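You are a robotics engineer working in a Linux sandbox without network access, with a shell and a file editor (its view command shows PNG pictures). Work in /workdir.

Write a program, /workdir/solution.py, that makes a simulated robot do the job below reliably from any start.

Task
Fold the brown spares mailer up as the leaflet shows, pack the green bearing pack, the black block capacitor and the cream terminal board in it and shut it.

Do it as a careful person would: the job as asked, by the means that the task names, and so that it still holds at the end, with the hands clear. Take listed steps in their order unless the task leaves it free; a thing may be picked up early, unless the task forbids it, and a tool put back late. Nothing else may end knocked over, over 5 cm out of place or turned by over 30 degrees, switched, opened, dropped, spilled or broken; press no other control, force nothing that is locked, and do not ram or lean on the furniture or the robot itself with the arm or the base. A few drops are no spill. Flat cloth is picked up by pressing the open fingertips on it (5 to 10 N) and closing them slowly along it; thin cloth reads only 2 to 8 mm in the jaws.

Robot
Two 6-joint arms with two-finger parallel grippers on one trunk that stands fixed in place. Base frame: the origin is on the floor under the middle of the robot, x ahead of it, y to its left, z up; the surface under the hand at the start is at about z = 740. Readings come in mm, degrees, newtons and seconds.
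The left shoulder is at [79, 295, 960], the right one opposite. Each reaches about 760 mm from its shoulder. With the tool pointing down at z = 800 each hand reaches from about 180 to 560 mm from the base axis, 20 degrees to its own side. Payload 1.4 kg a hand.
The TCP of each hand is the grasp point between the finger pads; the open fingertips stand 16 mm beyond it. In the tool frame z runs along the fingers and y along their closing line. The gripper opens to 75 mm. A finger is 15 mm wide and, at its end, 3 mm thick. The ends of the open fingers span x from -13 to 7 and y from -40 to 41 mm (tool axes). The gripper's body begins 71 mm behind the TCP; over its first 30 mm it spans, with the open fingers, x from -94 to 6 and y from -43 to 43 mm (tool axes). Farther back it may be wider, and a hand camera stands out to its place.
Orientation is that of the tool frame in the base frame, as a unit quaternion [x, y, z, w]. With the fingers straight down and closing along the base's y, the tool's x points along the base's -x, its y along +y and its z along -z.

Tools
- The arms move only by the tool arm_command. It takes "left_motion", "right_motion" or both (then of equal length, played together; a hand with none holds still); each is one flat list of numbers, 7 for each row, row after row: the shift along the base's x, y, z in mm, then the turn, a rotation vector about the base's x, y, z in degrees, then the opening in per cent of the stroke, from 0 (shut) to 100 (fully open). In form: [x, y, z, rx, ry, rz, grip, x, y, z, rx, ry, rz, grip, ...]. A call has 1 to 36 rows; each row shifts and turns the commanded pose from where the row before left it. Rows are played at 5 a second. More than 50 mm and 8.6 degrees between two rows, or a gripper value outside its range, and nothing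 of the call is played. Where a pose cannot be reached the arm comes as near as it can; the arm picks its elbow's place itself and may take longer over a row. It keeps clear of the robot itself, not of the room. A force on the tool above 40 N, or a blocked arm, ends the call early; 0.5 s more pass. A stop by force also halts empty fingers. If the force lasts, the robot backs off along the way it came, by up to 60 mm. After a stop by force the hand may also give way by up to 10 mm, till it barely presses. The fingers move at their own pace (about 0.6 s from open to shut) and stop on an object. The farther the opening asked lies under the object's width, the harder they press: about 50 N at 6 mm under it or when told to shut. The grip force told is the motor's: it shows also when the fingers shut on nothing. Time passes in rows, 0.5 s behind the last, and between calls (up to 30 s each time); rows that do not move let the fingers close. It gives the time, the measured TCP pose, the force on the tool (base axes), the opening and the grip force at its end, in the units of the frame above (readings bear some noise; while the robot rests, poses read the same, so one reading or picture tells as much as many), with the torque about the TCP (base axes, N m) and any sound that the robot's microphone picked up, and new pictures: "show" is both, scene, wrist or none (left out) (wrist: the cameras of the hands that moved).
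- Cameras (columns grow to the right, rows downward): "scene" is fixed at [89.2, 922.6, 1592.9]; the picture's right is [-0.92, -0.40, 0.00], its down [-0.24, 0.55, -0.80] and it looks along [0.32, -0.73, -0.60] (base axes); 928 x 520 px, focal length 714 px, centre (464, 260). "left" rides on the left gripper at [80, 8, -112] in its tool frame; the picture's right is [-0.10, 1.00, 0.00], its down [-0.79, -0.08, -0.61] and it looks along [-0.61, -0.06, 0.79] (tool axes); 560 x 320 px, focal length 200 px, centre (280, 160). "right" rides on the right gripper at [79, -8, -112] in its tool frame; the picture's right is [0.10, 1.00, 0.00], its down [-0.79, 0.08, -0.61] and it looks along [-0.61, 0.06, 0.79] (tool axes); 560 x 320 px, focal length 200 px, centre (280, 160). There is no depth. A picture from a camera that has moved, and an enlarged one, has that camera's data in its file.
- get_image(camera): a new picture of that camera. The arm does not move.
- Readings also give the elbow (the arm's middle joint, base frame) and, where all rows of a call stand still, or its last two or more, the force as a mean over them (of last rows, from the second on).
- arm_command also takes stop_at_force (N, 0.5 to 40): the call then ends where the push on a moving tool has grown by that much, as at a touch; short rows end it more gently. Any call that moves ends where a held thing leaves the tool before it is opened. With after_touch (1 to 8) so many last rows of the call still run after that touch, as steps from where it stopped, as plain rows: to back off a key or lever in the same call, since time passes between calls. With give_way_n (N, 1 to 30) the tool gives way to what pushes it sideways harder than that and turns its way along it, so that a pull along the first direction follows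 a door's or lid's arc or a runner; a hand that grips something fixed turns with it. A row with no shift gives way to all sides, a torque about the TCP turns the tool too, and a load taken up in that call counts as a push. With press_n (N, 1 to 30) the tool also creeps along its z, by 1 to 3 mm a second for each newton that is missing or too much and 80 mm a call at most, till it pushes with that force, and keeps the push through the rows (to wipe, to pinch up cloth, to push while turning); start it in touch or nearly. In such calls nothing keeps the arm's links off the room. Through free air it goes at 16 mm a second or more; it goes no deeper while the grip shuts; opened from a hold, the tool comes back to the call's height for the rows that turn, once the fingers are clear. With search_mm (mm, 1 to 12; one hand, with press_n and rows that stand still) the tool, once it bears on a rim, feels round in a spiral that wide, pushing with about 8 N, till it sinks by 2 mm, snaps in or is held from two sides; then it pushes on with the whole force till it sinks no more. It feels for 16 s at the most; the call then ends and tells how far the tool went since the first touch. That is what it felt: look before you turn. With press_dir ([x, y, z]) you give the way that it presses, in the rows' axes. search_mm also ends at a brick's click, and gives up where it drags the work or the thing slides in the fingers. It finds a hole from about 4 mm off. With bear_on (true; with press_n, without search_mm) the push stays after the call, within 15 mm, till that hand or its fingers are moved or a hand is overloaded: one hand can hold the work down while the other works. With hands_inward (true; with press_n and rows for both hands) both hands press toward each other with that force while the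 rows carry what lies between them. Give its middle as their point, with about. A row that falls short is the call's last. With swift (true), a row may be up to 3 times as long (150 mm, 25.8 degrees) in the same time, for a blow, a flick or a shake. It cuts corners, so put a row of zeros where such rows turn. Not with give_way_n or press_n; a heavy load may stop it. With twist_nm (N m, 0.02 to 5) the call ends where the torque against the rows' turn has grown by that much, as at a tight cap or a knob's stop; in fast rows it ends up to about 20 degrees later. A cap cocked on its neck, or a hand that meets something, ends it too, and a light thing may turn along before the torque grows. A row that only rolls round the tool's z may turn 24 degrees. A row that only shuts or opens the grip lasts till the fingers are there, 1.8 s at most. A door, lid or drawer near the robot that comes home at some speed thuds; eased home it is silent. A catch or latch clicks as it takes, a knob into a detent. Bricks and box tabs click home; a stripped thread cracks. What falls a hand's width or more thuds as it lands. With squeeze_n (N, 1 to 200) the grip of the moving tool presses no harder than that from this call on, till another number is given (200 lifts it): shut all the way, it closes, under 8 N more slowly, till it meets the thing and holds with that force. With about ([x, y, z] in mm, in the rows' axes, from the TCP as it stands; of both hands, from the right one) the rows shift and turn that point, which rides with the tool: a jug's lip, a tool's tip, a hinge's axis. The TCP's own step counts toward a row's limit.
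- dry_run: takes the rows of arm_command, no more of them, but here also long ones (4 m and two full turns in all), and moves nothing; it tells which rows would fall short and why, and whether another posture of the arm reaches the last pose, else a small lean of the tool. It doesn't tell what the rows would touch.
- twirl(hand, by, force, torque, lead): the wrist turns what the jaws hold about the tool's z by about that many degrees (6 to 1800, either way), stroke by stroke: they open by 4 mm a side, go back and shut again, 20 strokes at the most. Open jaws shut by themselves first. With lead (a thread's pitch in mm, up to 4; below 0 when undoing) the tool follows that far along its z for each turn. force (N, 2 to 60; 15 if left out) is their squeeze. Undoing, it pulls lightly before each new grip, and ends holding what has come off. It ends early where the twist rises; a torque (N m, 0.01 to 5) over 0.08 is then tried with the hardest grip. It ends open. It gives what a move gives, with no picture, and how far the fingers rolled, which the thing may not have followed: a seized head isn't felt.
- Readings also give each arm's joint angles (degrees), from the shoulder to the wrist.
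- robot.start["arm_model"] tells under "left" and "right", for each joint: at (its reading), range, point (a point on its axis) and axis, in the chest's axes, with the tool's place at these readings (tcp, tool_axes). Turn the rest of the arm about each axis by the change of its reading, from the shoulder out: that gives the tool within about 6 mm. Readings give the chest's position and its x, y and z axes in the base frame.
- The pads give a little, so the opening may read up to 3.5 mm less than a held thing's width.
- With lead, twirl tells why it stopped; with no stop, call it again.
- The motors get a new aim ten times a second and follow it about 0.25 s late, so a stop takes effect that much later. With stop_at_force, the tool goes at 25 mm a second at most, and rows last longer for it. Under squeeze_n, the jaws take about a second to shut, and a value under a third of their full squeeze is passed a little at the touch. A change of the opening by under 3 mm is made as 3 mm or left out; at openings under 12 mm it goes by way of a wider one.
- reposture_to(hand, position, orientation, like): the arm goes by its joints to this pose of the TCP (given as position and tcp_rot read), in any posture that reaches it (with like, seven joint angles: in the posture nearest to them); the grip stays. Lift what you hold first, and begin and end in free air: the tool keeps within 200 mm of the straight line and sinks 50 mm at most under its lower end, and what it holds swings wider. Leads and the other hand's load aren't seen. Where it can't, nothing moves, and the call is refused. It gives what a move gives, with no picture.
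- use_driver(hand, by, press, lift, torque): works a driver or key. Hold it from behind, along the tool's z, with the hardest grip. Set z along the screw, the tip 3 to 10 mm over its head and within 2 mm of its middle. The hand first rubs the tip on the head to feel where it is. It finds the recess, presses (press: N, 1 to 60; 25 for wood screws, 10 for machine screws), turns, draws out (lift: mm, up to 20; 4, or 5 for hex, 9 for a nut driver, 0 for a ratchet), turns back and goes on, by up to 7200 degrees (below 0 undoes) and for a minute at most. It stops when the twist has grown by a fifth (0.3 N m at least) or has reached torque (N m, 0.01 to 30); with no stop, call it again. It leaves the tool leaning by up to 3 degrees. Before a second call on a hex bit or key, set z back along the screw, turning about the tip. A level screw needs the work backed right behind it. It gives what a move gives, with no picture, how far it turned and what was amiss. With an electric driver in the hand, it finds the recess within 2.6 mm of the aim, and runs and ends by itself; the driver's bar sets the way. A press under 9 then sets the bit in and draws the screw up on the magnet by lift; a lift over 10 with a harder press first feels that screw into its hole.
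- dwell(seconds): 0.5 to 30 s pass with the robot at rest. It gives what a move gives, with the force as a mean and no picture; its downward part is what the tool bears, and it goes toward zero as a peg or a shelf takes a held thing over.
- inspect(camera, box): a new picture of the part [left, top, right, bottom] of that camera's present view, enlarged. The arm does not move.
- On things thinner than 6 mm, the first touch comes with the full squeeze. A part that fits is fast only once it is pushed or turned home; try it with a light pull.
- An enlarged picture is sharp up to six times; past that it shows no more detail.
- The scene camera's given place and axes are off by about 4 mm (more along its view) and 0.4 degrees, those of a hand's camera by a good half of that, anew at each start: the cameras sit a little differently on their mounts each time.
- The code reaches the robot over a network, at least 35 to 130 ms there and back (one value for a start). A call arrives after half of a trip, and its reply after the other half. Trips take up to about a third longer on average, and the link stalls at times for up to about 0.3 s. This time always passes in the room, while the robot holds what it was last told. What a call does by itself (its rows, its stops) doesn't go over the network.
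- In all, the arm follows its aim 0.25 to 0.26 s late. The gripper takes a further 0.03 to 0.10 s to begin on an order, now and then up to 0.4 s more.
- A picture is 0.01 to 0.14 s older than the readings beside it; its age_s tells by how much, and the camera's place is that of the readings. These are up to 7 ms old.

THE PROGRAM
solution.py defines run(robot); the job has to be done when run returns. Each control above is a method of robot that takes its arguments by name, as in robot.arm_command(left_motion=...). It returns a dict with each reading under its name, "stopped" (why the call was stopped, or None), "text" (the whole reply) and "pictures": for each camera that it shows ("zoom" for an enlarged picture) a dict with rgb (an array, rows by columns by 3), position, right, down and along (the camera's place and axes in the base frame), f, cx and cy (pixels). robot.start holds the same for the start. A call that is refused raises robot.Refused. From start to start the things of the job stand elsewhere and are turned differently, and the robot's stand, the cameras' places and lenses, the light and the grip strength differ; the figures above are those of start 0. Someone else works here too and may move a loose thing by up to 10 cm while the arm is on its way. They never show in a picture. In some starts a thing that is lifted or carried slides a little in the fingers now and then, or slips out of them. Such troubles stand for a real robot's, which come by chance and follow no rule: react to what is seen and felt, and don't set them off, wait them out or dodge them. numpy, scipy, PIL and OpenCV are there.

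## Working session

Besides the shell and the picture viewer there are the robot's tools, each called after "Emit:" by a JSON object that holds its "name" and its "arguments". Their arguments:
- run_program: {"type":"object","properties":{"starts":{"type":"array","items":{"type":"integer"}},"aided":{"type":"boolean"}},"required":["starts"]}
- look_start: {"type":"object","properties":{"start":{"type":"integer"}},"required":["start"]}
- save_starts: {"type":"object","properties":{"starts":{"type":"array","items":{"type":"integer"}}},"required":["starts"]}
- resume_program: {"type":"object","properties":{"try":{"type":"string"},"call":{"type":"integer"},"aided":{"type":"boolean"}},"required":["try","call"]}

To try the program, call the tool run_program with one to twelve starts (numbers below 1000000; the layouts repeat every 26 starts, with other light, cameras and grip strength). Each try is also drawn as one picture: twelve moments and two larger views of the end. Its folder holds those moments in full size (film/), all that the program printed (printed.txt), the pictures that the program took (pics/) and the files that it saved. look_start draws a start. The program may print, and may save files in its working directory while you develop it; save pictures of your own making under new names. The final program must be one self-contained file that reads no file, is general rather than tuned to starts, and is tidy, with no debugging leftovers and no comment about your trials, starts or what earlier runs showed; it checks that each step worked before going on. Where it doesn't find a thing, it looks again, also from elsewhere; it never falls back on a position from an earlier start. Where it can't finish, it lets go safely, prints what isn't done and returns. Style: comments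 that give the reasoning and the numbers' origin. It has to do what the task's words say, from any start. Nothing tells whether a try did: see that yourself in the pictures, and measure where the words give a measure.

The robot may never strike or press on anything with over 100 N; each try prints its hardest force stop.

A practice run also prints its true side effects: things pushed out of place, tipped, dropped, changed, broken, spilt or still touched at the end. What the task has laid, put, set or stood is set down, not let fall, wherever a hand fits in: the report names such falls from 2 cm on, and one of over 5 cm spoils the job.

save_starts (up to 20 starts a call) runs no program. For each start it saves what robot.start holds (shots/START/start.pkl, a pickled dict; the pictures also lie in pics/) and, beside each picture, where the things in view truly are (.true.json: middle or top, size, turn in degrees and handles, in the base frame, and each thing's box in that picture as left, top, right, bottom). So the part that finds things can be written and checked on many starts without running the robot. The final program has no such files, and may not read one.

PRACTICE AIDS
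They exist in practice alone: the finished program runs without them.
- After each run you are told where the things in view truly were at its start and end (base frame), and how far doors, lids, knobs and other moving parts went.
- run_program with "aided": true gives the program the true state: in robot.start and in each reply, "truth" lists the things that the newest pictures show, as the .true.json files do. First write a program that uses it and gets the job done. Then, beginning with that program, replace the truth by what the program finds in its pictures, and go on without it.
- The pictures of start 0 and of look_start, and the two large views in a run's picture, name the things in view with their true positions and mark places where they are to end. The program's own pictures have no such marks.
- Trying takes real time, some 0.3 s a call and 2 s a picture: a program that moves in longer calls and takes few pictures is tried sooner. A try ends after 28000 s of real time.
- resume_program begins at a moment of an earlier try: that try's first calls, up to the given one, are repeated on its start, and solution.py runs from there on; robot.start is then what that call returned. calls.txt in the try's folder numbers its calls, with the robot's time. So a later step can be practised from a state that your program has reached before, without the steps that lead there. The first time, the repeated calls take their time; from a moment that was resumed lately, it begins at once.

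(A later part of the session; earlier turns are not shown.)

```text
truly, at the end (base frame, mm): brown spares mailer middle [417.0, -26.0, 741.0], turned -83.0 degrees; brown spares mailer inside top [421.0, -26.0, 743.0], turned -83.0 degrees; black block capacitor middle [417.0, -30.0, 753.0], turned -173.0 degrees; brown spares mailer right wall top middle [428.0, -111.0, 800.0], turned to 78.0 degrees (shut 90.0, open 0.0); brown spares mailer left wall top middle [406.0, 58.0, 800.0], turned to 81.8 degrees (shut 90.0, open 0.0); brown spares mailer right front ear middle [396.0, -115.0, 770.0], turned to 89.5 degrees (shut 90.0, open 0.0); brown spares mailer right lid wing middle [427.0, -101.0, 776.0], turned to 93.5 degrees (shut 90.0, open 0.0); brown spares mailer right outer wall middle [429.0, -114.0, 771.0], turned to 89.6 degrees (shut 90.0, open 0.0); brown spares mailer right inner wall middle [428.0, -107.0, 772.0], turned to 101.2 degrees (shut 90.0, open 0.0); brown spares mailer left front ear middle [374.0, 54.0, 770.0], turned to 89.5 degrees (shut 90.0, open 0.0); brown spares mailer left outer wall middle [406.0, 62.0, 771.0], turned to 89.6 degrees (shut 90.0, open 0.0); brown spares mailer left inner wall middle [407.0, 55.0, 772.0], turned to 97.4 degrees (shut 90.0, open 0.0); brown spares mailer left lid wing middle [408.0, 49.0, 776.0], turned to 93.8 degrees (shut 90.0, open 0.0); brown spares mailer lid middle [417.0, -26.0, 797.0], turned to 91.1 degrees (shut 90.0, open 0.0); brown spares mailer front wall middle [361.0, -34.0, 770.0], turned to 89.1 degrees (shut 90.0, open 0.0); brown spares mailer tuck flap middle [364.0, -33.0, 769.0], turned to 88.5 degrees (shut 90.0, open 0.0)
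truly, parts that move: brown spares mailer right wall top turns from 90 (shut) to 0 (open) degrees: -0 at the start, -0 to 87.7 on the way, 78 at the end; brown spares mailer right outer wall turns from 90 (shut) to 0 (open) degrees: -0 at the start, -0.1 to 90.6 on the way, 89.6 at the end; brown spares mailer right back ear turns from 90 (shut) to 0 (open) degrees: -0 at the start, -3.2 to 146.7 on the way, 89.5 at the end; brown spares mailer right inner wall turns from 90 (shut) to 0 (open) degrees: -0 at the start, -0.2 to 108.9 on the way, 101.2 at the end; brown spares mailer right front ear turns from 90 (shut) to 0 (open) degrees: -0 at the start, -12.1 to 145.6 on the way, 89.5 at the end; brown spares mailer right lid wing turns from 90 (shut) to 0 (open) degrees: -0 at the start, -0 to 158.6 on the way, 93.5 at the end; brown spares mailer back wall turns from 90 (shut) to 0 (open) degrees: -0.1 at the start, -0.1 to 136.2 on the way, 91.3 at the end; brown spares mailer front wall turns from 90 (shut) to 0 (open) degrees: -0 at the start, -0.1 to 140.6 on the way, 89.1 at the end

start 106: the program ran to its end; ended at 872 s after 357 calls; force stops 0; side effects: none; picture: runs/077_start106/film.png
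truly, at the start (base frame, mm): brown spares mailer middle [450.0, -120.0, 742.0], turned -14.0 degrees; green bearing pack middle [427.0, 248.0, 749.0], turned -97.0 degrees; brown spares mailer inside top [451.0, -116.0, 743.0], turned -14.0 degrees; black block capacitor middle [525.0, 331.0, 750.0], turned -167.0 degrees; cream terminal board middle [408.0, -276.0, 751.0], turned -122.0 degrees; brown spares mailer left wall top middle [305.0, -83.0, 742.0], turned to -0.0 degrees (shut 90.0, open 0.0); brown spares mailer left outer wall middle [337.0, -91.0, 742.0], turned to -0.0 degrees (shut 90.0, open 0.0); brown spares mailer left inner wall middle [274.0, -75.0, 742.0], turned to -0.0 degrees (shut 90.0, open 0.0); brown spares mailer left front ear middle [323.0, -174.0, 742.0], turned to -0.0 degrees (shut 90.0, open 0.0); brown spares mailer left back ear middle [365.0, -11.0, 742.0], turned to -0.0 degrees (shut 90.0, open 0.0); brown spares mailer front wall middle [430.0, -202.0, 742.0], turned to -0.0 degrees (shut 90.0, open 0.0); brown spares mailer back wall middle [471.0, -37.0, 742.0], turned to -0.1 degrees (shut 90.0, open 0.0); brown spares mailer left lid wing middle [397.0, 70.0, 742.0], turned to -0.0 degrees (shut 90.0, open 0.0); brown spares mailer lid middle [492.0, 45.0, 742.0], turned to -0.0 degrees (shut 90.0, open 0.0); brown spares mailer right front ear middle [536.0, -228.0, 742.0], turned to -0.0 degrees (shut 90.0, open 0.0); brown spares mailer right outer wall middle [564.0, -148.0, 742.0], turned to -0.0 degrees (shut 90.0, open 0.0)
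truly, at the end (base frame, mm): brown spares mailer middle [370.0, 4.0, 796.0], turned -84.0 degrees; green bearing pack middle [390.0, 344.0, 749.0], turned -82.0 degrees; black block capacitor middle [525.0, 331.0, 750.0], turned -167.0 degrees; cream terminal board middle [495.0, -356.0, 751.0], turned -96.0 degrees; brown spares mailer left front ear middle [382.0, 93.0, 837.0], turned to 84.5 degrees (shut 90.0, open 0.0); brown spares mailer left wall top middle [406.0, 132.0, 809.0], turned to 30.7 degrees (shut 90.0, open 0.0); brown spares mailer left inner wall middle [422.0, 108.0, 813.0], turned to 72.8 degrees (shut 90.0, open 0.0); brown spares mailer right inner wall middle [395.0, -176.0, 798.0], turned to 9.2 degrees (shut 90.0, open 0.0); brown spares mailer left outer wall middle [382.0, 112.0, 802.0], turned to 52.7 degrees (shut 90.0, open 0.0); brown spares mailer right outer wall middle [383.0, -113.0, 796.0], turned to 1.1 degrees (shut 90.0, open 0.0); brown spares mailer front wall middle [383.0, 5.0, 861.0], turned to 84.1 degrees (shut 90.0, open 0.0); brown spares mailer right back ear middle [421.0, -79.0, 766.0], turned to 84.3 degrees (shut 90.0, open 0.0); brown spares mailer left lid wing middle [488.0, 114.0, 744.0], turned to 5.9 degrees (shut 90.0, open 0.0); brown spares mailer right lid wing middle [508.0, -81.0, 742.0], turned to 1.3 degrees (shut 90.0, open 0.0); brown spares mailer lid middle [497.0, 17.0, 742.0], turned to 0.5 degrees (shut 90.0, open 0.0); brown spares mailer back wall middle [414.0, 8.0, 742.0], turned to 74.9 degrees (shut 90.0, open 0.0)
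truly, parts that move: brown spares mailer left wall top turns from 90 (shut) to 0 (open) degrees: -0 at the start, -5.3 to 63.9 on the way, 30.7 at the end; brown spares mailer left outer wall turns from 90 (shut) to 0 (open) degrees: -0 at the start, -0.2 to 91.6 on the way, 52.7 at the end; brown spares mailer left inner wall turns from 90 (shut) to 0 (open) degrees: -0 at the start, -0.3 to 126.2 on the way, 72.8 at the end; brown spares mailer left front ear turns from 90 (shut) to 0 (open) degrees: -0 at the start, -23.9 to 149.2 on the way, 84.5 at the end; brown spares mailer left back ear turns from 90 (shut) to 0 (open) degrees: -0 at the start, -2.5 to 146.3 on the way, 85.1 at the end; brown spares mailer front wall turns from 90 (shut) to 0 (open) degrees: -0 at the start, -0 to 145 on the way, 84.1 at the end; brown spares mailer back wall turns from 90 (shut) to 0 (open) degrees: -0.1 at the start, -0.1 to 135.8 on the way, 74.9 at the end; brown spares mailer left lid wing turns from 90 (shut) to 0 (open) degrees: -0 at the start, -0 to 39.7 on the way, 5.9 at the end
FAILED ^^^^^^^^^^^^^^^^^^^^^^^^^^^^^^^^^^^^^^^^^^^^^^^^^^^^^^^^^^^
  File "solution.py", line 1221, in look
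    raise Stuck("the mailer was lost from sight")
<run_path>.Stuck: the mailer was lost from sight

start 108: the program ran to its end; ended at 864 s after 432 calls; force stops 0; side effects: none; picture: runs/077_start108/film.png
truly, at the start (base frame, mm): brown spares mailer middle [433.0, 158.0, 741.0], turned -63.0 degrees; green bearing pack middle [382.0, 499.0, 749.0], turned -166.0 degrees; brown spares mailer inside top [436.0, 160.0, 743.0], turned -63.0 degrees; black block capacitor middle [509.0, 398.0, 750.0], turned -1.0 degrees; cream terminal board middle [585.0, -76.0, 751.0], turned -67.0 degrees; brown spares mailer front wall middle [357.0, 119.0, 741.0], turned to 0.0 degrees (shut 90.0, open 0.0); brown spares mailer right front ear middle [408.0, 22.0, 741.0], turned to -0.0 degrees (shut 90.0, open 0.0); brown spares mailer left front ear middle [308.0, 217.0, 741.0], turned to -0.0 degrees (shut 90.0, open 0.0); brown spares mailer right outer wall middle [486.0, 53.0, 741.0], turned to -0.0 degrees (shut 90.0, open 0.0); brown spares mailer right wall top middle [501.0, 25.0, 741.0], turned to 0.0 degrees (shut 90.0, open 0.0); brown spares mailer right inner wall middle [516.0, -4.0, 741.0], turned to 0.0 degrees (shut 90.0, open 0.0); brown spares mailer left outer wall middle [379.0, 263.0, 741.0], turned to -0.0 degrees (shut 90.0, open 0.0); brown spares mailer left wall top middle [365.0, 291.0, 741.0], turned to 0.0 degrees (shut 90.0, open 0.0); brown spares mailer back wall middle [509.0, 197.0, 741.0], turned to -0.0 degrees (shut 90.0, open 0.0); brown spares mailer right back ear middle [558.0, 99.0, 741.0], turned to 0.0 degrees (shut 90.0, open 0.0); brown spares mailer left inner wall middle [350.0, 320.0, 741.0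], turned to 0.0 degrees (shut 90.0, open 0.0)
truly, at the end (base frame, mm): brown spares mailer middle [414.0, -7.0, 741.0], turned -89.0 degrees; brown spares mailer inside top [418.0, -7.0, 743.0], turned -89.0 degrees; cream terminal board middle [411.0, -53.0, 754.0], turned 0.0 degrees; brown spares mailer right wall top middle [415.0, -92.0, 800.0], turned to 82.4 degrees (shut 90.0, open 0.0); brown spares mailer left wall top middle [413.0, 79.0, 800.0], turned to 81.8 degrees (shut 90.0, open 0.0); brown spares mailer right front ear middle [383.0, -92.0, 770.0], turned to 89.5 degrees (shut 90.0, open 0.0); brown spares mailer left front ear middle [381.0, 78.0, 770.0], turned to 89.5 degrees (shut 90.0, open 0.0); brown spares mailer right outer wall middle [415.0, -95.0, 771.0], turned to 89.6 degrees (shut 90.0, open 0.0); brown spares mailer right lid wing middle [415.0, -82.0, 776.0], turned to 93.6 degrees (shut 90.0, open 0.0); brown spares mailer right inner wall middle [415.0, -88.0, 772.0], turned to 96.8 degrees (shut 90.0, open 0.0); brown spares mailer left outer wall middle [413.0, 82.0, 771.0], turned to 89.6 degrees (shut 90.0, open 0.0); brown spares mailer left lid wing middle [413.0, 69.0, 776.0], turned to 93.4 degrees (shut 90.0, open 0.0); brown spares mailer left inner wall middle [413.0, 75.0, 772.0], turned to 97.4 degrees (shut 90.0, open 0.0); brown spares mailer right back ear middle [446.0, -91.0, 769.0], turned to 89.5 degrees (shut 90.0, open 0.0); brown spares mailer left back ear middle [444.0, 79.0, 769.0], turned to 89.5 degrees (shut 90.0, open 0.0); brown spares mailer lid middle [414.0, -7.0, 797.0], turned to 91.1 degrees (shut 90.0, open 0.0)
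truly, parts that move: brown spares mailer front wall turns from 90 (shut) to 0 (open) degrees: 0 at the start, -0.1 to 146 on the way, 89.1 at the end; brown spares mailer right front ear turns from 90 (shut) to 0 (open) degrees: -0 at the start, -26.9 to 147.6 on the way, 89.5 at the end; brown spares mailer left front ear turns from 90 (shut) to 0 (open) degrees: -0 at the start, -26.9 to 149 on the way, 89.5 at the end; brown spares mailer right outer wall turns from 90 (shut) to 0 (open) degrees: -0 at the start, -0.1 to 90.5 on the way, 89.6 at the end; brown spares mailer right wall top turns from 90 (shut) to 0 (open) degrees: 0 at the start, -0.1 to 98.3 on the way, 82.4 at the end; brown spares mailer right inner wall turns from 90 (shut) to 0 (open) degrees: 0 at the start, -0.4 to 104.7 on the way, 96.8 at the end; brown spares mailer left outer wall turns from 90 (shut) to 0 (open) degrees: -0 at the start, -0.1 to 90.5 on the way, 89.6 at the end; brown spares mailer left wall top turns from 90 (shut) to 0 (open) degrees: 0 at the start, -0.1 to 98.5 on the way, 81.8 at the end

start 110: the program ran to its end; ended at 919 s after 433 calls; force stops 0; side effects: none; picture: runs/077_start110/film.png
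truly, at the start (base frame, mm): brown spares mailer middle [523.0, 24.0, 742.0], turned 159.0 degrees; green bearing pack middle [461.0, 350.0, 749.0], turned -74.0 degrees; brown spares mailer inside top [521.0, 21.0, 743.0], turned 159.0 degrees; black block capacitor middle [563.0, 289.0, 750.0], turned 106.0 degrees; cream terminal board middle [535.0, -274.0, 751.0], turned -119.0 degrees; brown spares mailer right inner wall middle [353.0, 91.0, 742.0], turned to -0.0 degrees (shut 90.0, open 0.0); brown spares mailer right front ear middle [451.0, 143.0, 742.0], turned to -0.0 degrees (shut 90.0, open 0.0); brown spares mailer right wall top middle [383.0, 79.0, 742.0], turned to -0.0 degrees (shut 90.0, open 0.0); brown spares mailer right outer wall middle [413.0, 67.0, 742.0], turned to -0.0 degrees (shut 90.0, open 0.0); brown spares mailer right lid wing middle [369.0, -98.0, 742.0], turned to -0.0 degrees (shut 90.0, open 0.0); brown spares mailer right back ear middle [390.0, -14.0, 742.0], turned to -0.0 degrees (shut 90.0, open 0.0); brown spares mailer front wall middle [554.0, 104.0, 742.0], turned to -0.0 degrees (shut 90.0, open 0.0); brown spares mailer lid middle [460.0, -133.0, 742.0], turned to -0.0 degrees (shut 90.0, open 0.0); brown spares mailer tuck flap middle [431.0, -208.0, 742.0], turned to 0.0 degrees (shut 90.0, open 0.0); brown spares mailer back wall middle [491.0, -55.0, 742.0], turned to -0.1 degrees (shut 90.0, open 0.0); brown spares mailer left front ear middle [656.0, 63.0, 742.0], turned to -0.0 degrees (shut 90.0, open 0.0)
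truly, at the end (base frame, mm): brown spares mailer middle [402.0, -13.0, 741.0], turned -90.0 degrees; brown spares mailer inside top [406.0, -13.0, 743.0], turned -90.0 degrees; black block capacitor middle [400.0, -18.0, 753.0], turned 1.0 degrees; cream terminal board middle [400.0, -56.0, 754.0], turned 1.0 degrees; brown spares mailer right wall top middle [403.0, -98.0, 800.0], turned to 80.5 degrees (shut 90.0, open 0.0); brown spares mailer left wall top middle [402.0, 72.0, 800.0], turned to 81.1 degrees (shut 90.0, open 0.0); brown spares mailer right outer wall middle [403.0, -101.0, 771.0], turned to 89.6 degrees (shut 90.0, open 0.0); brown spares mailer right lid wing middle [403.0, -89.0, 776.0], turned to 93.5 degrees (shut 90.0, open 0.0); brown spares mailer right inner wall middle [402.0, -94.0, 772.0], turned to 98.7 degrees (shut 90.0, open 0.0); brown spares mailer left outer wall middle [402.0, 76.0, 771.0], turned to 89.6 degrees (shut 90.0, open 0.0); brown spares mailer left lid wing middle [402.0, 63.0, 776.0], turned to 94.2 degrees (shut 90.0, open 0.0); brown spares mailer left inner wall middle [402.0, 69.0, 772.0], turned to 98.2 degrees (shut 90.0, open 0.0); brown spares mailer lid middle [402.0, -13.0, 797.0], turned to 91.1 degrees (shut 90.0, open 0.0); brown spares mailer front wall middle [345.0, -13.0, 770.0], turned to 89.1 degrees (shut 90.0, open 0.0); brown spares mailer tuck flap middle [348.0, -13.0, 769.0], turned to 88.4 degrees (shut 90.0, open 0.0); brown spares mailer back wall middle [458.0, -13.0, 771.0], turned to 91.3 degrees (shut 90.0, open 0.0)
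truly, parts that move: brown spares mailer right inner wall turns from 90 (shut) to 0 (open) degrees: -0 at the start, -0.4 to 103.8 on the way, 98.7 at the end; brown spares mailer right front ear turns from 90 (shut) to 0 (open) degrees: -0 at the start, -27.9 to 148.1 on the way, 89.5 at the end; brown spares mailer right wall top turns from 90 (shut) to 0 (open) degrees: -0 at the start, -0 to 98.4 on the way, 80.5 at the end; brown spares mailer right outer wall turns from 90 (shut) to 0 (open) degrees: -0 at the start, -0.2 to 90.5 on the way, 89.6 at the end; brown spares mailer right lid wing turns from 90 (shut) to 0 (open) degrees: -0 at the start, -0 to 158.6 on the way, 93.5 at the end; brown spares mailer right back ear turns from 90 (shut) to 0 (open) degrees: -0 at the start, -3.4 to 146.2 on the way, 89.5 at the end; brown spares mailer front wall turns from 90 (shut) to 0 (open) degrees: -0 at the start, -0.1 to 147 on the way, 89.1 at the end; brown spares mailer lid turns from 90 (shut) to 0 (open) degrees: -0 at the start, -46.6 to 91.1 on the way, 91.1 at the end

start 112: the program ran to its end; ended at 826 s after 409 calls; force stops 0; side effects: none; picture: runs/077_start112/film.png
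truly, at the start (base frame, mm): brown spares mailer middle [456.0, 139.0, 741.0], turned -75.0 degrees; green bearing pack middle [524.0, 402.0, 749.0], turned -61.0 degrees; brown spares mailer inside top [459.0, 140.0, 743.0], turned -75.0 degrees; black block capacitor middle [607.0, 269.0, 753.0], turned 19.0 degrees; cream terminal board middle [482.0, -217.0, 751.0], turned 110.0 degrees; brown spares mailer left inner wall middle [410.0, 315.0, 742.0], turned to -0.0 degrees (shut 90.0, open 0.0); brown spares mailer left wall top middle [418.0, 285.0, 742.0], turned to -0.0 degrees (shut 90.0, open 0.0); brown spares mailer left front ear middle [347.0, 225.0, 741.0], turned to -0.0 degrees (shut 90.0, open 0.0); brown spares mailer left outer wall middle [426.0, 253.0, 741.0], turned to 0.0 degrees (shut 90.0, open 0.0); brown spares mailer left back ear middle [509.0, 267.0, 741.0], turned to 0.0 degrees (shut 90.0, open 0.0); brown spares mailer front wall middle [373.0, 118.0, 742.0], turned to -0.0 degrees (shut 90.0, open 0.0); brown spares mailer right front ear middle [402.0, 12.0, 742.0], turned to -0.0 degrees (shut 90.0, open 0.0); brown spares mailer back wall middle [538.0, 161.0, 741.0], turned to -0.0 degrees (shut 90.0, open 0.0); brown spares mailer left lid wing middle [596.0, 277.0, 741.0], turned to -0.0 degrees (shut 90.0, open 0.0); brown spares mailer right outer wall middle [485.0, 26.0, 742.0], turned to -0.0 degrees (shut 90.0, open 0.0); brown spares mailer right wall top middle [493.0, -6.0, 742.0], turned to -0.0 degrees (shut 90.0, open 0.0)
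truly, at the end (base frame, mm): brown spares mailer middle [416.0, -21.0, 741.0], turned -85.0 degrees; brown spares mailer inside top [420.0, -20.0, 743.0], turned -85.0 degrees; black block capacitor middle [412.0, -30.0, 753.0], turned 5.0 degrees; cream terminal board middle [418.0, -68.0, 754.0], turned -175.0 degrees; brown spares mailer right wall top middle [423.0, -106.0, 800.0], turned to 81.5 degrees (shut 90.0, open 0.0); brown spares mailer right front ear middle [391.0, -108.0, 770.0], turned to 89.5 degrees (shut 90.0, open 0.0); brown spares mailer left wall top middle [409.0, 64.0, 800.0], turned to 80.6 degrees (shut 90.0, open 0.0); brown spares mailer right lid wing middle [422.0, -96.0, 776.0], turned to 93.2 degrees (shut 90.0, open 0.0); brown spares mailer right outer wall middle [423.0, -109.0, 771.0], turned to 89.6 degrees (shut 90.0, open 0.0); brown spares mailer right inner wall middle [422.0, -102.0, 772.0], turned to 97.7 degrees (shut 90.0, open 0.0); brown spares mailer left front ear middle [377.0, 61.0, 770.0], turned to 89.5 degrees (shut 90.0, open 0.0); brown spares mailer left outer wall middle [409.0, 67.0, 771.0], turned to 89.6 degrees (shut 90.0, open 0.0); brown spares mailer left inner wall middle [409.0, 60.0, 772.0], turned to 98.6 degrees (shut 90.0, open 0.0); brown spares mailer left lid wing middle [410.0, 55.0, 776.0], turned to 94.0 degrees (shut 90.0, open 0.0); brown spares mailer right back ear middle [454.0, -103.0, 769.0], turned to 89.5 degrees (shut 90.0, open 0.0); brown spares mailer lid middle [416.0, -21.0, 797.0], turned to 91.2 degrees (shut 90.0, open 0.0)
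truly, parts that move: brown spares mailer left inner wall turns from 90 (shut) to 0 (open) degrees: -0 at the start, -0.4 to 106.7 on the way, 98.6 at the end; brown spares mailer left wall top turns from 90 (shut) to 0 (open) degrees: -0 at the start, -0.1 to 94.3 on the way, 80.6 at the end; brown spares mailer left front ear turns from 90 (shut) to 0 (open) degrees: -0 at the start, -18 to 148.3 on the way, 89.5 at the end; brown spares mailer left outer wall turns from 90 (shut) to 0 (open) degrees: 0 at the start, -0.1 to 90.7 on the way, 89.6 at the end; brown spares mailer left back ear turns from 90 (shut) to 0 (open) degrees: 0 at the start, -3.9 to 147.9 on the way, 89.5 at the end; brown spares mailer front wall turns from 90 (shut) to 0 (open) degrees: -0 at the start, -0.1 to 142.8 on the way, 89.1 at the end; brown spares mailer right front ear turns from 90 (shut) to 0 (open) degrees: -0 at the start, -18 to 149.7 on the way, 89.5 at the end; brown spares mailer back wall turns from 90 (shut) to 0 (open) degrees: -0 at the start, -0.1 to 136.6 on the way, 91.3 at the end

start 114: the program ran to its end; ended at 836 s after 410 calls; force stops 0; side effects: none; picture: runs/077_start114/film.png
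truly, at the start (base frame, mm): brown spares mailer middle [477.0, 100.0, 742.0], turned -27.0 degrees; green bearing pack middle [406.0, 392.0, 749.0], turned -137.0 degrees; brown spares mailer inside top [478.0, 103.0, 743.0], turned -27.0 degrees; black block capacitor middle [385.0, 309.0, 750.0], turned 103.0 degrees; cream terminal board middle [509.0, -210.0, 751.0], turned -132.0 degrees; brown spares mailer left front ear middle [340.0, 74.0, 742.0], turned to -0.0 degrees (shut 90.0, open 0.0); brown spares mailer left inner wall middle [315.0, 182.0, 742.0], turned to -0.0 degrees (shut 90.0, open 0.0); brown spares mailer left wall top middle [343.0, 168.0, 742.0], turned to -0.0 degrees (shut 90.0, open 0.0); brown spares mailer front wall middle [438.0, 24.0, 742.0], turned to -0.0 degrees (shut 90.0, open 0.0); brown spares mailer left back ear middle [417.0, 224.0, 742.0], turned to -0.0 degrees (shut 90.0, open 0.0); brown spares mailer left outer wall middle [372.0, 153.0, 742.0], turned to -0.0 degrees (shut 90.0, open 0.0); brown spares mailer left lid wing middle [466.0, 296.0, 742.0], turned to -0.0 degrees (shut 90.0, open 0.0); brown spares mailer back wall middle [515.0, 176.0, 742.0], turned to -0.1 degrees (shut 90.0, open 0.0); brown spares mailer right front ear middle [536.0, -25.0, 742.0], turned to -0.0 degrees (shut 90.0, open 0.0); brown spares mailer lid middle [553.0, 251.0, 742.0], turned to -0.0 degrees (shut 90.0, open 0.0); brown spares mailer right outer wall middle [581.0, 46.0, 742.0], turned to -0.0 degrees (shut 90.0, open 0.0)
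truly, at the end (base frame, mm): brown spares mailer middle [415.0, 1.0, 741.0], turned -92.0 degrees; brown spares mailer inside top [419.0, 1.0, 743.0], turned -92.0 degrees; cream terminal board middle [409.0, -43.0, 754.0], turned -1.0 degrees; brown spares mailer right wall top middle [413.0, -84.0, 800.0], turned to 80.9 degrees (shut 90.0, open 0.0); brown spares mailer left wall top middle [418.0, 86.0, 800.0], turned to 81.6 degrees (shut 90.0, open 0.0); brown spares mailer left front ear middle [386.0, 87.0, 770.0], turned to 89.5 degrees (shut 90.0, open 0.0); brown spares mailer right front ear middle [381.0, -83.0, 770.0], turned to 89.5 degrees (shut 90.0, open 0.0); brown spares mailer right outer wall middle [413.0, -87.0, 771.0], turned to 89.6 degrees (shut 90.0, open 0.0); brown spares mailer left outer wall middle [418.0, 90.0, 771.0], turned to 89.6 degrees (shut 90.0, open 0.0); brown spares mailer right lid wing middle [413.0, -74.0, 776.0], turned to 94.1 degrees (shut 90.0, open 0.0); brown spares mailer right inner wall middle [413.0, -80.0, 772.0], turned to 98.3 degrees (shut 90.0, open 0.0); brown spares mailer left lid wing middle [418.0, 76.0, 776.0], turned to 94.3 degrees (shut 90.0, open 0.0); brown spares mailer left inner wall middle [417.0, 82.0, 772.0], turned to 97.6 degrees (shut 90.0, open 0.0); brown spares mailer right back ear middle [444.0, -85.0, 769.0], turned to 89.5 degrees (shut 90.0, open 0.0); brown spares mailer left back ear middle [449.0, 85.0, 769.0], turned to 89.5 degrees (shut 90.0, open 0.0); brown spares mailer lid middle [416.0, 1.0, 797.0], turned to 91.3 degrees (shut 90.0, open 0.0)
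truly, parts that move: brown spares mailer left front ear turns from 90 (shut) to 0 (open) degrees: -0 at the start, -30 to 147.9 on the way, 89.5 at the end; brown spares mailer left inner wall turns from 90 (shut) to 0 (open) degrees: -0 at the start, -0.3 to 107.9 on the way, 97.6 at the end; brown spares mailer left wall top turns from 90 (shut) to 0 (open) degrees: -0 at the start, -0 to 98.2 on the way, 81.6 at the end; brown spares mailer front wall turns from 90 (shut) to 0 (open) degrees: -0 at the start, -0.1 to 147.4 on the way, 89.1 at the end; brown spares mailer left back ear turns from 90 (shut) to 0 (open) degrees: -0 at the start, -6.8 to 148.9 on the way, 89.5 at the end; brown spares mailer left outer wall turns from 90 (shut) to 0 (open) degrees: -0 at the start, -0.1 to 90.5 on the way, 89.6 at the end; brown spares mailer left lid wing turns from 90 (shut) to 0 (open) degrees: -0 at the start, -0 to 159.6 on the way, 94.3 at the end; brown spares mailer back wall turns from 90 (shut) to 0 (open) degrees: -0.1 at the start, -0.1 to 138.1 on the way, 91.3 at the end

start 116: the program ran to its end; ended at 967 s after 457 calls; force stops 0; side effects: none; picture: runs/077_start116/film.png
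truly, at the start (base frame, mm): brown spares mailer middle [495.0, 103.0, 742.0], turned 153.0 degrees; green bearing pack middle [553.0, 259.0, 749.0], turned 148.0 degrees; brown spares mailer inside top [493.0, 99.0, 743.0], turned 153.0 degrees; black block capacitor middle [654.0, 366.0, 750.0], turned 177.0 degrees; cream terminal board middle [433.0, -316.0, 751.0], turned 155.0 degrees; brown spares mailer right lid wing middle [329.0, -3.0, 742.0], turned to -0.0 degrees (shut 90.0, open 0.0); brown spares mailer right inner wall middle [334.0, 186.0, 742.0], turned to -0.0 degrees (shut 90.0, open 0.0); brown spares mailer right wall top middle [362.0, 172.0, 742.0], turned to -0.0 degrees (shut 90.0, open 0.0); brown spares mailer tuck flap middle [380.0, -119.0, 742.0], turned to 0.0 degrees (shut 90.0, open 0.0); brown spares mailer right outer wall middle [390.0, 157.0, 742.0], turned to -0.0 degrees (shut 90.0, open 0.0); brown spares mailer right front ear middle [436.0, 228.0, 742.0], turned to -0.0 degrees (shut 90.0, open 0.0); brown spares mailer lid middle [417.0, -48.0, 742.0], turned to -0.0 degrees (shut 90.0, open 0.0); brown spares mailer right back ear middle [359.0, 79.0, 742.0], turned to -0.0 degrees (shut 90.0, open 0.0); brown spares mailer back wall middle [455.0, 27.0, 742.0], turned to -0.1 degrees (shut 90.0, open 0.0); brown spares mailer front wall middle [534.0, 178.0, 742.0], turned to -0.0 degrees (shut 90.0, open 0.0); brown spares mailer left lid wing middle [504.0, -94.0, 742.0], turned to 0.0 degrees (shut 90.0, open 0.0)
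truly, at the end (base frame, mm): brown spares mailer middle [425.0, 2.0, 741.0], turned -87.0 degrees; green bearing pack middle [420.0, -5.0, 752.0], turned 93.0 degrees; brown spares mailer inside top [429.0, 2.0, 743.0], turned -87.0 degrees; cream terminal board middle [424.0, -48.0, 754.0], turned -177.0 degrees; brown spares mailer left wall top middle [421.0, 87.0, 800.0], turned to 81.6 degrees (shut 90.0, open 0.0); brown spares mailer right wall top middle [429.0, -83.0, 800.0], turned to 80.4 degrees (shut 90.0, open 0.0); brown spares mailer left front ear middle [389.0, 85.0, 770.0], turned to 89.5 degrees (shut 90.0, open 0.0); brown spares mailer right front ear middle [397.0, -85.0, 770.0], turned to 89.5 degrees (shut 90.0, open 0.0); brown spares mailer left outer wall middle [421.0, 90.0, 771.0], turned to 89.6 degrees (shut 90.0, open 0.0); brown spares mailer left lid wing middle [422.0, 77.0, 776.0], turned to 94.7 degrees (shut 90.0, open 0.0); brown spares mailer left inner wall middle [421.0, 83.0, 772.0], turned to 97.6 degrees (shut 90.0, open 0.0); brown spares mailer right outer wall middle [429.0, -86.0, 771.0], turned to 89.6 degrees (shut 90.0, open 0.0); brown spares mailer right lid wing middle [429.0, -74.0, 776.0], turned to 92.8 degrees (shut 90.0, open 0.0); brown spares mailer right inner wall middle [429.0, -79.0, 772.0], turned to 98.8 degrees (shut 90.0, open 0.0); brown spares mailer left back ear middle [452.0, 88.0, 769.0], turned to 89.5 degrees (shut 90.0, open 0.0); brown spares mailer right back ear middle [460.0, -82.0, 769.0], turned to 89.5 degrees (shut 90.0, open 0.0)
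truly, parts that move: brown spares mailer right lid wing turns from 90 (shut) to 0 (open) degrees: -0 at the start, -1.2 to 163.4 on the way, 92.8 at the end; brown spares mailer right inner wall turns from 90 (shut) to 0 (open) degrees: -0 at the start, -0.1 to 100.7 on the way, 98.8 at the end; brown spares mailer right wall top turns from 90 (shut) to 0 (open) degrees: -0 at the start, -0.4 to 98.5 on the way, 80.4 at the end; brown spares mailer tuck flap turns from 90 (shut) to 0 (open) degrees: 0 at the start, -1.3 to 118.7 on the way, 88.4 at the end; brown spares mailer right outer wall turns from 90 (shut) to 0 (open) degrees: -0 at the start, -0.5 to 90.4 on the way, 89.6 at the end; brown spares mailer right front ear turns from 90 (shut) to 0 (open) degrees: -0 at the start, -30.2 to 145.1 on the way, 89.5 at the end; brown spares mailer lid turns from 90 (shut) to 0 (open) degrees: -0 at the start, -46.2 to 91.1 on the way, 91.1 at the end; brown spares mailer right back ear turns from 90 (shut) to 0 (open) degrees: -0 at the start, -1.8 to 146.7 on the way, 89.5 at the end

start 118: the program ran to its end; ended at 813 s after 396 calls; force stops 1, the hardest at 40 N; side effects: none; picture: runs/077_start118/film.png
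truly, at the start (base frame, mm): brown spares mailer middle [420.0, -68.0, 741.0], turned -85.0 degrees; green bearing pack middle [546.0, 211.0, 749.0], turned 168.0 degrees; brown spares mailer inside top [424.0, -67.0, 743.0], turned -85.0 degrees; black block capacitor middle [446.0, 210.0, 750.0], turned 162.0 degrees; cream terminal board middle [537.0, -393.0, 751.0], turned 99.0 degrees; brown spares mailer right front ear middle [347.0, -185.0, 741.0], turned to -0.0 degrees (shut 90.0, open 0.0); brown spares mailer right outer wall middle [432.0, -184.0, 741.0], turned to -0.0 degrees (shut 90.0, open 0.0); brown spares mailer right wall top middle [435.0, -217.0, 741.0], turned to 0.0 degrees (shut 90.0, open 0.0); brown spares mailer right inner wall middle [438.0, -248.0, 741.0], turned to 0.0 degrees (shut 90.0, open 0.0); brown spares mailer front wall middle [336.0, -76.0, 741.0], turned to 0.0 degrees (shut 90.0, open 0.0); brown spares mailer right back ear middle [515.0, -169.0, 741.0], turned to 0.0 degrees (shut 90.0, open 0.0); brown spares mailer back wall middle [506.0, -59.0, 741.0], turned to -0.0 degrees (shut 90.0, open 0.0); brown spares mailer left front ear middle [326.0, 34.0, 741.0], turned to -0.0 degrees (shut 90.0, open 0.0); brown spares mailer left outer wall middle [409.0, 49.0, 741.0], turned to -0.0 degrees (shut 90.0, open 0.0); brown spares mailer right lid wing middle [599.0, -149.0, 741.0], turned to 0.0 degrees (shut 90.0, open 0.0); brown spares mailer left wall top middle [406.0, 82.0, 741.0], turned to 0.0 degrees (shut 90.0, open 0.0)
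truly, at the end (base frame, mm): brown spares mailer middle [416.0, 1.0, 741.0], turned -87.0 degrees; brown spares mailer inside top [420.0, 1.0, 743.0], turned -87.0 degrees; cream terminal board middle [415.0, -43.0, 754.0], turned -178.0 degrees; brown spares mailer right wall top middle [420.0, -85.0, 800.0], turned to 81.7 degrees (shut 90.0, open 0.0); brown spares mailer left wall top middle [411.0, 86.0, 800.0], turned to 80.8 degrees (shut 90.0, open 0.0); brown spares mailer right front ear middle [388.0, -86.0, 770.0], turned to 89.5 degrees (shut 90.0, open 0.0); brown spares mailer left front ear middle [379.0, 84.0, 770.0], turned to 89.5 degrees (shut 90.0, open 0.0); brown spares mailer right outer wall middle [420.0, -88.0, 771.0], turned to 89.6 degrees (shut 90.0, open 0.0); brown spares mailer left outer wall middle [411.0, 89.0, 771.0], turned to 89.6 degrees (shut 90.0, open 0.0); brown spares mailer right lid wing middle [420.0, -75.0, 776.0], turned to 93.4 degrees (shut 90.0, open 0.0); brown spares mailer left lid wing middle [412.0, 76.0, 776.0], turned to 93.0 degrees (shut 90.0, open 0.0); brown spares mailer right inner wall middle [420.0, -81.0, 772.0], turned to 97.5 degrees (shut 90.0, open 0.0); brown spares mailer left inner wall middle [411.0, 82.0, 772.0], turned to 98.4 degrees (shut 90.0, open 0.0); brown spares mailer left back ear middle [442.0, 87.0, 769.0], turned to 89.5 degrees (shut 90.0, open 0.0); brown spares mailer right back ear middle [451.0, -83.0, 769.0], turned to 89.5 degrees (shut 90.0, open 0.0); brown spares mailer lid middle [416.0, 1.0, 797.0], turned to 91.1 degrees (shut 90.0, open 0.0)
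truly, parts that move: brown spares mailer right front ear turns from 90 (shut) to 0 (open) degrees: -0 at the start, -26.3 to 154.1 on the way, 89.5 at the end; brown spares mailer right outer wall turns from 90 (shut) to 0 (open) degrees: -0 at the start, -0.1 to 90.4 on the way, 89.6 at the end; brown spares mailer right wall top turns from 90 (shut) to 0 (open) degrees: 0 at the start, 0 to 99.1 on the way, 81.7 at the end; brown spares mailer right inner wall turns from 90 (shut) to 0 (open) degrees: 0 at the start, -0.2 to 103 on the way, 97.5 at the end; brown spares mailer front wall turns from 90 (shut) to 0 (open) degrees: 0 at the start, -0.1 to 145.8 on the way, 89.1 at the end; brown spares mailer right back ear turns from 90 (shut) to 0 (open) degrees: 0 at the start, -3.7 to 148 on the way, 89.5 at the end; brown spares mailer back wall turns from 90 (shut) to 0 (open) degrees: -0 at the start, -0.1 to 136.5 on the way, 91.3 at the end; brown spares mailer left front ear turns from 90 (shut) to 0 (open) degrees: -0 at the start, -26.3 to 150.2 on the way, 89.5 at the end

start 120: the program ran to its end; ended at 950 s after 467 calls; force stops 0; side effects: none; picture: runs/077_start120/film.png
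truly, at the start (base frame, mm): brown spares mailer middle [380.0, 100.0, 742.0], turned -111.0 degrees; green bearing pack middle [540.0, 225.0, 749.0], turned -122.0 degrees; brown spares mailer inside top [384.0, 99.0, 743.0], turned -111.0 degrees; black block capacitor middle [589.0, 393.0, 750.0], turned 100.0 degrees; cream terminal board middle [489.0, -236.0, 751.0], turned 22.0 degrees; brown spares mailer right inner wall middle [314.0, -69.0, 742.0], turned to -0.0 degrees (shut 90.0, open 0.0); brown spares mailer right front ear middle [262.0, 29.0, 742.0], turned to -0.0 degrees (shut 90.0, open 0.0); brown spares mailer right wall top middle [325.0, -39.0, 742.0], turned to -0.0 degrees (shut 90.0, open 0.0); brown spares mailer right outer wall middle [337.0, -9.0, 742.0], turned to -0.0 degrees (shut 90.0, open 0.0); brown spares mailer left front ear middle [342.0, 233.0, 742.0], turned to -0.0 degrees (shut 90.0, open 0.0); brown spares mailer front wall middle [301.0, 131.0, 742.0], turned to -0.0 degrees (shut 90.0, open 0.0); brown spares mailer left outer wall middle [423.0, 210.0, 742.0], turned to -0.0 degrees (shut 90.0, open 0.0); brown spares mailer right back ear middle [418.0, -33.0, 742.0], turned to -0.0 degrees (shut 90.0, open 0.0); brown spares mailer left wall top middle [435.0, 240.0, 742.0], turned to -0.0 degrees (shut 90.0, open 0.0); brown spares mailer left inner wall middle [446.0, 269.0, 742.0], turned to -0.0 degrees (shut 90.0, open 0.0); brown spares mailer left back ear middle [498.0, 172.0, 742.0], turned to -0.0 degrees (shut 90.0, open 0.0)
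truly, at the end (base frame, mm): brown spares mailer middle [420.0, -12.0, 741.0], turned -88.0 degrees; green bearing pack middle [418.0, -15.0, 752.0], turned -177.0 degrees; brown spares mailer inside top [424.0, -12.0, 743.0], turned -88.0 degrees; black block capacitor middle [416.0, 31.0, 753.0], turned 3.0 degrees; brown spares mailer right wall top middle [423.0, -97.0, 800.0], turned to 81.6 degrees (shut 90.0, open 0.0); brown spares mailer left wall top middle [417.0, 73.0, 800.0], turned to 78.2 degrees (shut 90.0, open 0.0); brown spares mailer right outer wall middle [424.0, -101.0, 771.0], turned to 89.6 degrees (shut 90.0, open 0.0); brown spares mailer right lid wing middle [423.0, -87.0, 776.0], turned to 95.6 degrees (shut 90.0, open 0.0); brown spares mailer right inner wall middle [423.0, -94.0, 772.0], turned to 97.6 degrees (shut 90.0, open 0.0); brown spares mailer left outer wall middle [417.0, 76.0, 771.0], turned to 89.6 degrees (shut 90.0, open 0.0); brown spares mailer left lid wing middle [418.0, 65.0, 776.0], turned to 89.5 degrees (shut 90.0, open 0.0); brown spares mailer left inner wall middle [417.0, 69.0, 772.0], turned to 100.9 degrees (shut 90.0, open 0.0); brown spares mailer lid middle [421.0, -12.0, 797.0], turned to 91.1 degrees (shut 90.0, open 0.0); brown spares mailer front wall middle [363.0, -14.0, 770.0], turned to 89.1 degrees (shut 90.0, open 0.0); brown spares mailer tuck flap middle [366.0, -14.0, 769.0], turned to 88.5 degrees (shut 90.0, open 0.0); brown spares mailer back wall middle [476.0, -10.0, 771.0], turned to 91.3 degrees (shut 90.0, open 0.0)
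truly, parts that move: brown spares mailer right inner wall turns from 90 (shut) to 0 (open) degrees: -0 at the start, -0.4 to 109.1 on the way, 97.6 at the end; brown spares mailer right front ear turns from 90 (shut) to 0 (open) degrees: -0 at the start, -29.1 to 153.2 on the way, 89.5 at the end; brown spares mailer right wall top turns from 90 (shut) to 0 (open) degrees: -0 at the start, -0 to 99 on the way, 81.6 at the end; brown spares mailer right outer wall turns from 90 (shut) to 0 (open) degrees: -0 at the start, -0.1 to 90.5 on the way, 89.6 at the end; brown spares mailer left front ear turns from 90 (shut) to 0 (open) degrees: -0 at the start, -29.1 to 148.9 on the way, 89.5 at the end; brown spares mailer front wall turns from 90 (shut) to 0 (open) degrees: -0 at the start, -0.1 to 147.2 on the way, 89.1 at the end; brown spares mailer left outer wall turns from 90 (shut) to 0 (open) degrees: -0 at the start, -0.1 to 90.5 on the way, 89.6 at the end; brown spares mailer right back ear turns from 90 (shut) to 0 (open) degrees: -0 at the start, -2.3 to 147.7 on the way, 89.5 at the end

start 122: the program ran to its end; ended at 975 s after 486 calls; force stops 0; side effects: none; picture: runs/077_start122/film.png
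truly, at the start (base frame, mm): brown spares mailer middle [469.0, -72.0, 741.0], turned -87.0 degrees; green bearing pack middle [523.0, 262.0, 749.0], turned -70.0 degrees; brown spares mailer inside top [473.0, -72.0, 743.0], turned -87.0 degrees; black block capacitor middle [696.0, 104.0, 750.0], turned 13.0 degrees; cream terminal board middle [407.0, -386.0, 751.0], turned -152.0 degrees; brown spares mailer right front ear middle [391.0, -186.0, 741.0], turned to -0.0 degrees (shut 90.0, open 0.0); brown spares mailer front wall middle [384.0, -76.0, 741.0], turned to 0.0 degrees (shut 90.0, open 0.0); brown spares mailer right outer wall middle [475.0, -189.0, 741.0], turned to -0.0 degrees (shut 90.0, open 0.0); brown spares mailer right wall top middle [477.0, -222.0, 741.0], turned to 0.0 degrees (shut 90.0, open 0.0); brown spares mailer left front ear middle [380.0, 33.0, 741.0], turned to -0.0 degrees (shut 90.0, open 0.0); brown spares mailer right inner wall middle [478.0, -254.0, 741.0], turned to 0.0 degrees (shut 90.0, open 0.0); brown spares mailer left outer wall middle [463.0, 45.0, 741.0], turned to -0.0 degrees (shut 90.0, open 0.0); brown spares mailer right back ear middle [559.0, -178.0, 741.0], turned to 0.0 degrees (shut 90.0, open 0.0); brown spares mailer back wall middle [555.0, -68.0, 741.0], turned to -0.0 degrees (shut 90.0, open 0.0); brown spares mailer left wall top middle [462.0, 78.0, 741.0], turned to 0.0 degrees (shut 90.0, open 0.0); brown spares mailer left inner wall middle [460.0, 109.0, 741.0], turned to 0.0 degrees (shut 90.0, open 0.0)
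truly, at the end (base frame, mm): brown spares mailer middle [418.0, -1.0, 741.0], turned -91.0 degrees; green bearing pack middle [417.0, 41.0, 752.0], turned 180.0 degrees; brown spares mailer inside top [422.0, -1.0, 743.0], turned -91.0 degrees; brown spares mailer right wall top middle [417.0, -86.0, 800.0], turned to 79.2 degrees (shut 90.0, open 0.0); brown spares mailer left wall top middle [419.0, 84.0, 800.0], turned to 80.1 degrees (shut 90.0, open 0.0); brown spares mailer left front ear middle [387.0, 85.0, 770.0], turned to 89.5 degrees (shut 90.0, open 0.0); brown spares mailer right outer wall middle [417.0, -89.0, 771.0], turned to 89.6 degrees (shut 90.0, open 0.0); brown spares mailer right lid wing middle [417.0, -77.0, 776.0], turned to 93.4 degrees (shut 90.0, open 0.0); brown spares mailer right inner wall middle [417.0, -82.0, 772.0], turned to 99.9 degrees (shut 90.0, open 0.0); brown spares mailer left outer wall middle [419.0, 88.0, 771.0], turned to 89.6 degrees (shut 90.0, open 0.0); brown spares mailer left lid wing middle [419.0, 74.0, 776.0], turned to 94.4 degrees (shut 90.0, open 0.0); brown spares mailer left inner wall middle [419.0, 81.0, 772.0], turned to 99.1 degrees (shut 90.0, open 0.0); brown spares mailer left back ear middle [450.0, 84.0, 769.0], turned to 89.5 degrees (shut 90.0, open 0.0); brown spares mailer lid middle [418.0, -1.0, 797.0], turned to 91.2 degrees (shut 90.0, open 0.0); brown spares mailer front wall middle [361.0, 0.0, 770.0], turned to 89.2 degrees (shut 90.0, open 0.0); brown spares mailer tuck flap middle [364.0, 0.0, 769.0], turned to 88.3 degrees (shut 90.0, open 0.0)
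truly, parts that move: brown spares mailer right front ear turns from 90 (shut) to 0 (open) degrees: -0 at the start, -22.4 to 151.2 on the way, 89.5 at the end; brown spares mailer front wall turns from 90 (shut) to 0 (open) degrees: 0 at the start, -0.1 to 144.4 on the way, 89.2 at the end; brown spares mailer right outer wall turns from 90 (shut) to 0 (open) degrees: -0 at the start, -0.1 to 90.4 on the way, 89.6 at the end; brown spares mailer right wall top turns from 90 (shut) to 0 (open) degrees: 0 at the start, -0.1 to 90.1 on the way, 79.2 at the end; brown spares mailer left front ear turns from 90 (shut) to 0 (open) degrees: -0 at the start, -22.4 to 150 on the way, 89.5 at the end; brown spares mailer right inner wall turns from 90 (shut) to 0 (open) degrees: 0 at the start, -0.5 to 110.1 on the way, 99.9 at the end; brown spares mailer left outer wall turns from 90 (shut) to 0 (open) degrees: -0 at the start, -0.1 to 90.4 on the way, 89.6 at the end; brown spares mailer right back ear turns from 90 (shut) to 0 (open) degrees: 0 at the start, -9.7 to 147.5 on the way, 89.5 at the end
```

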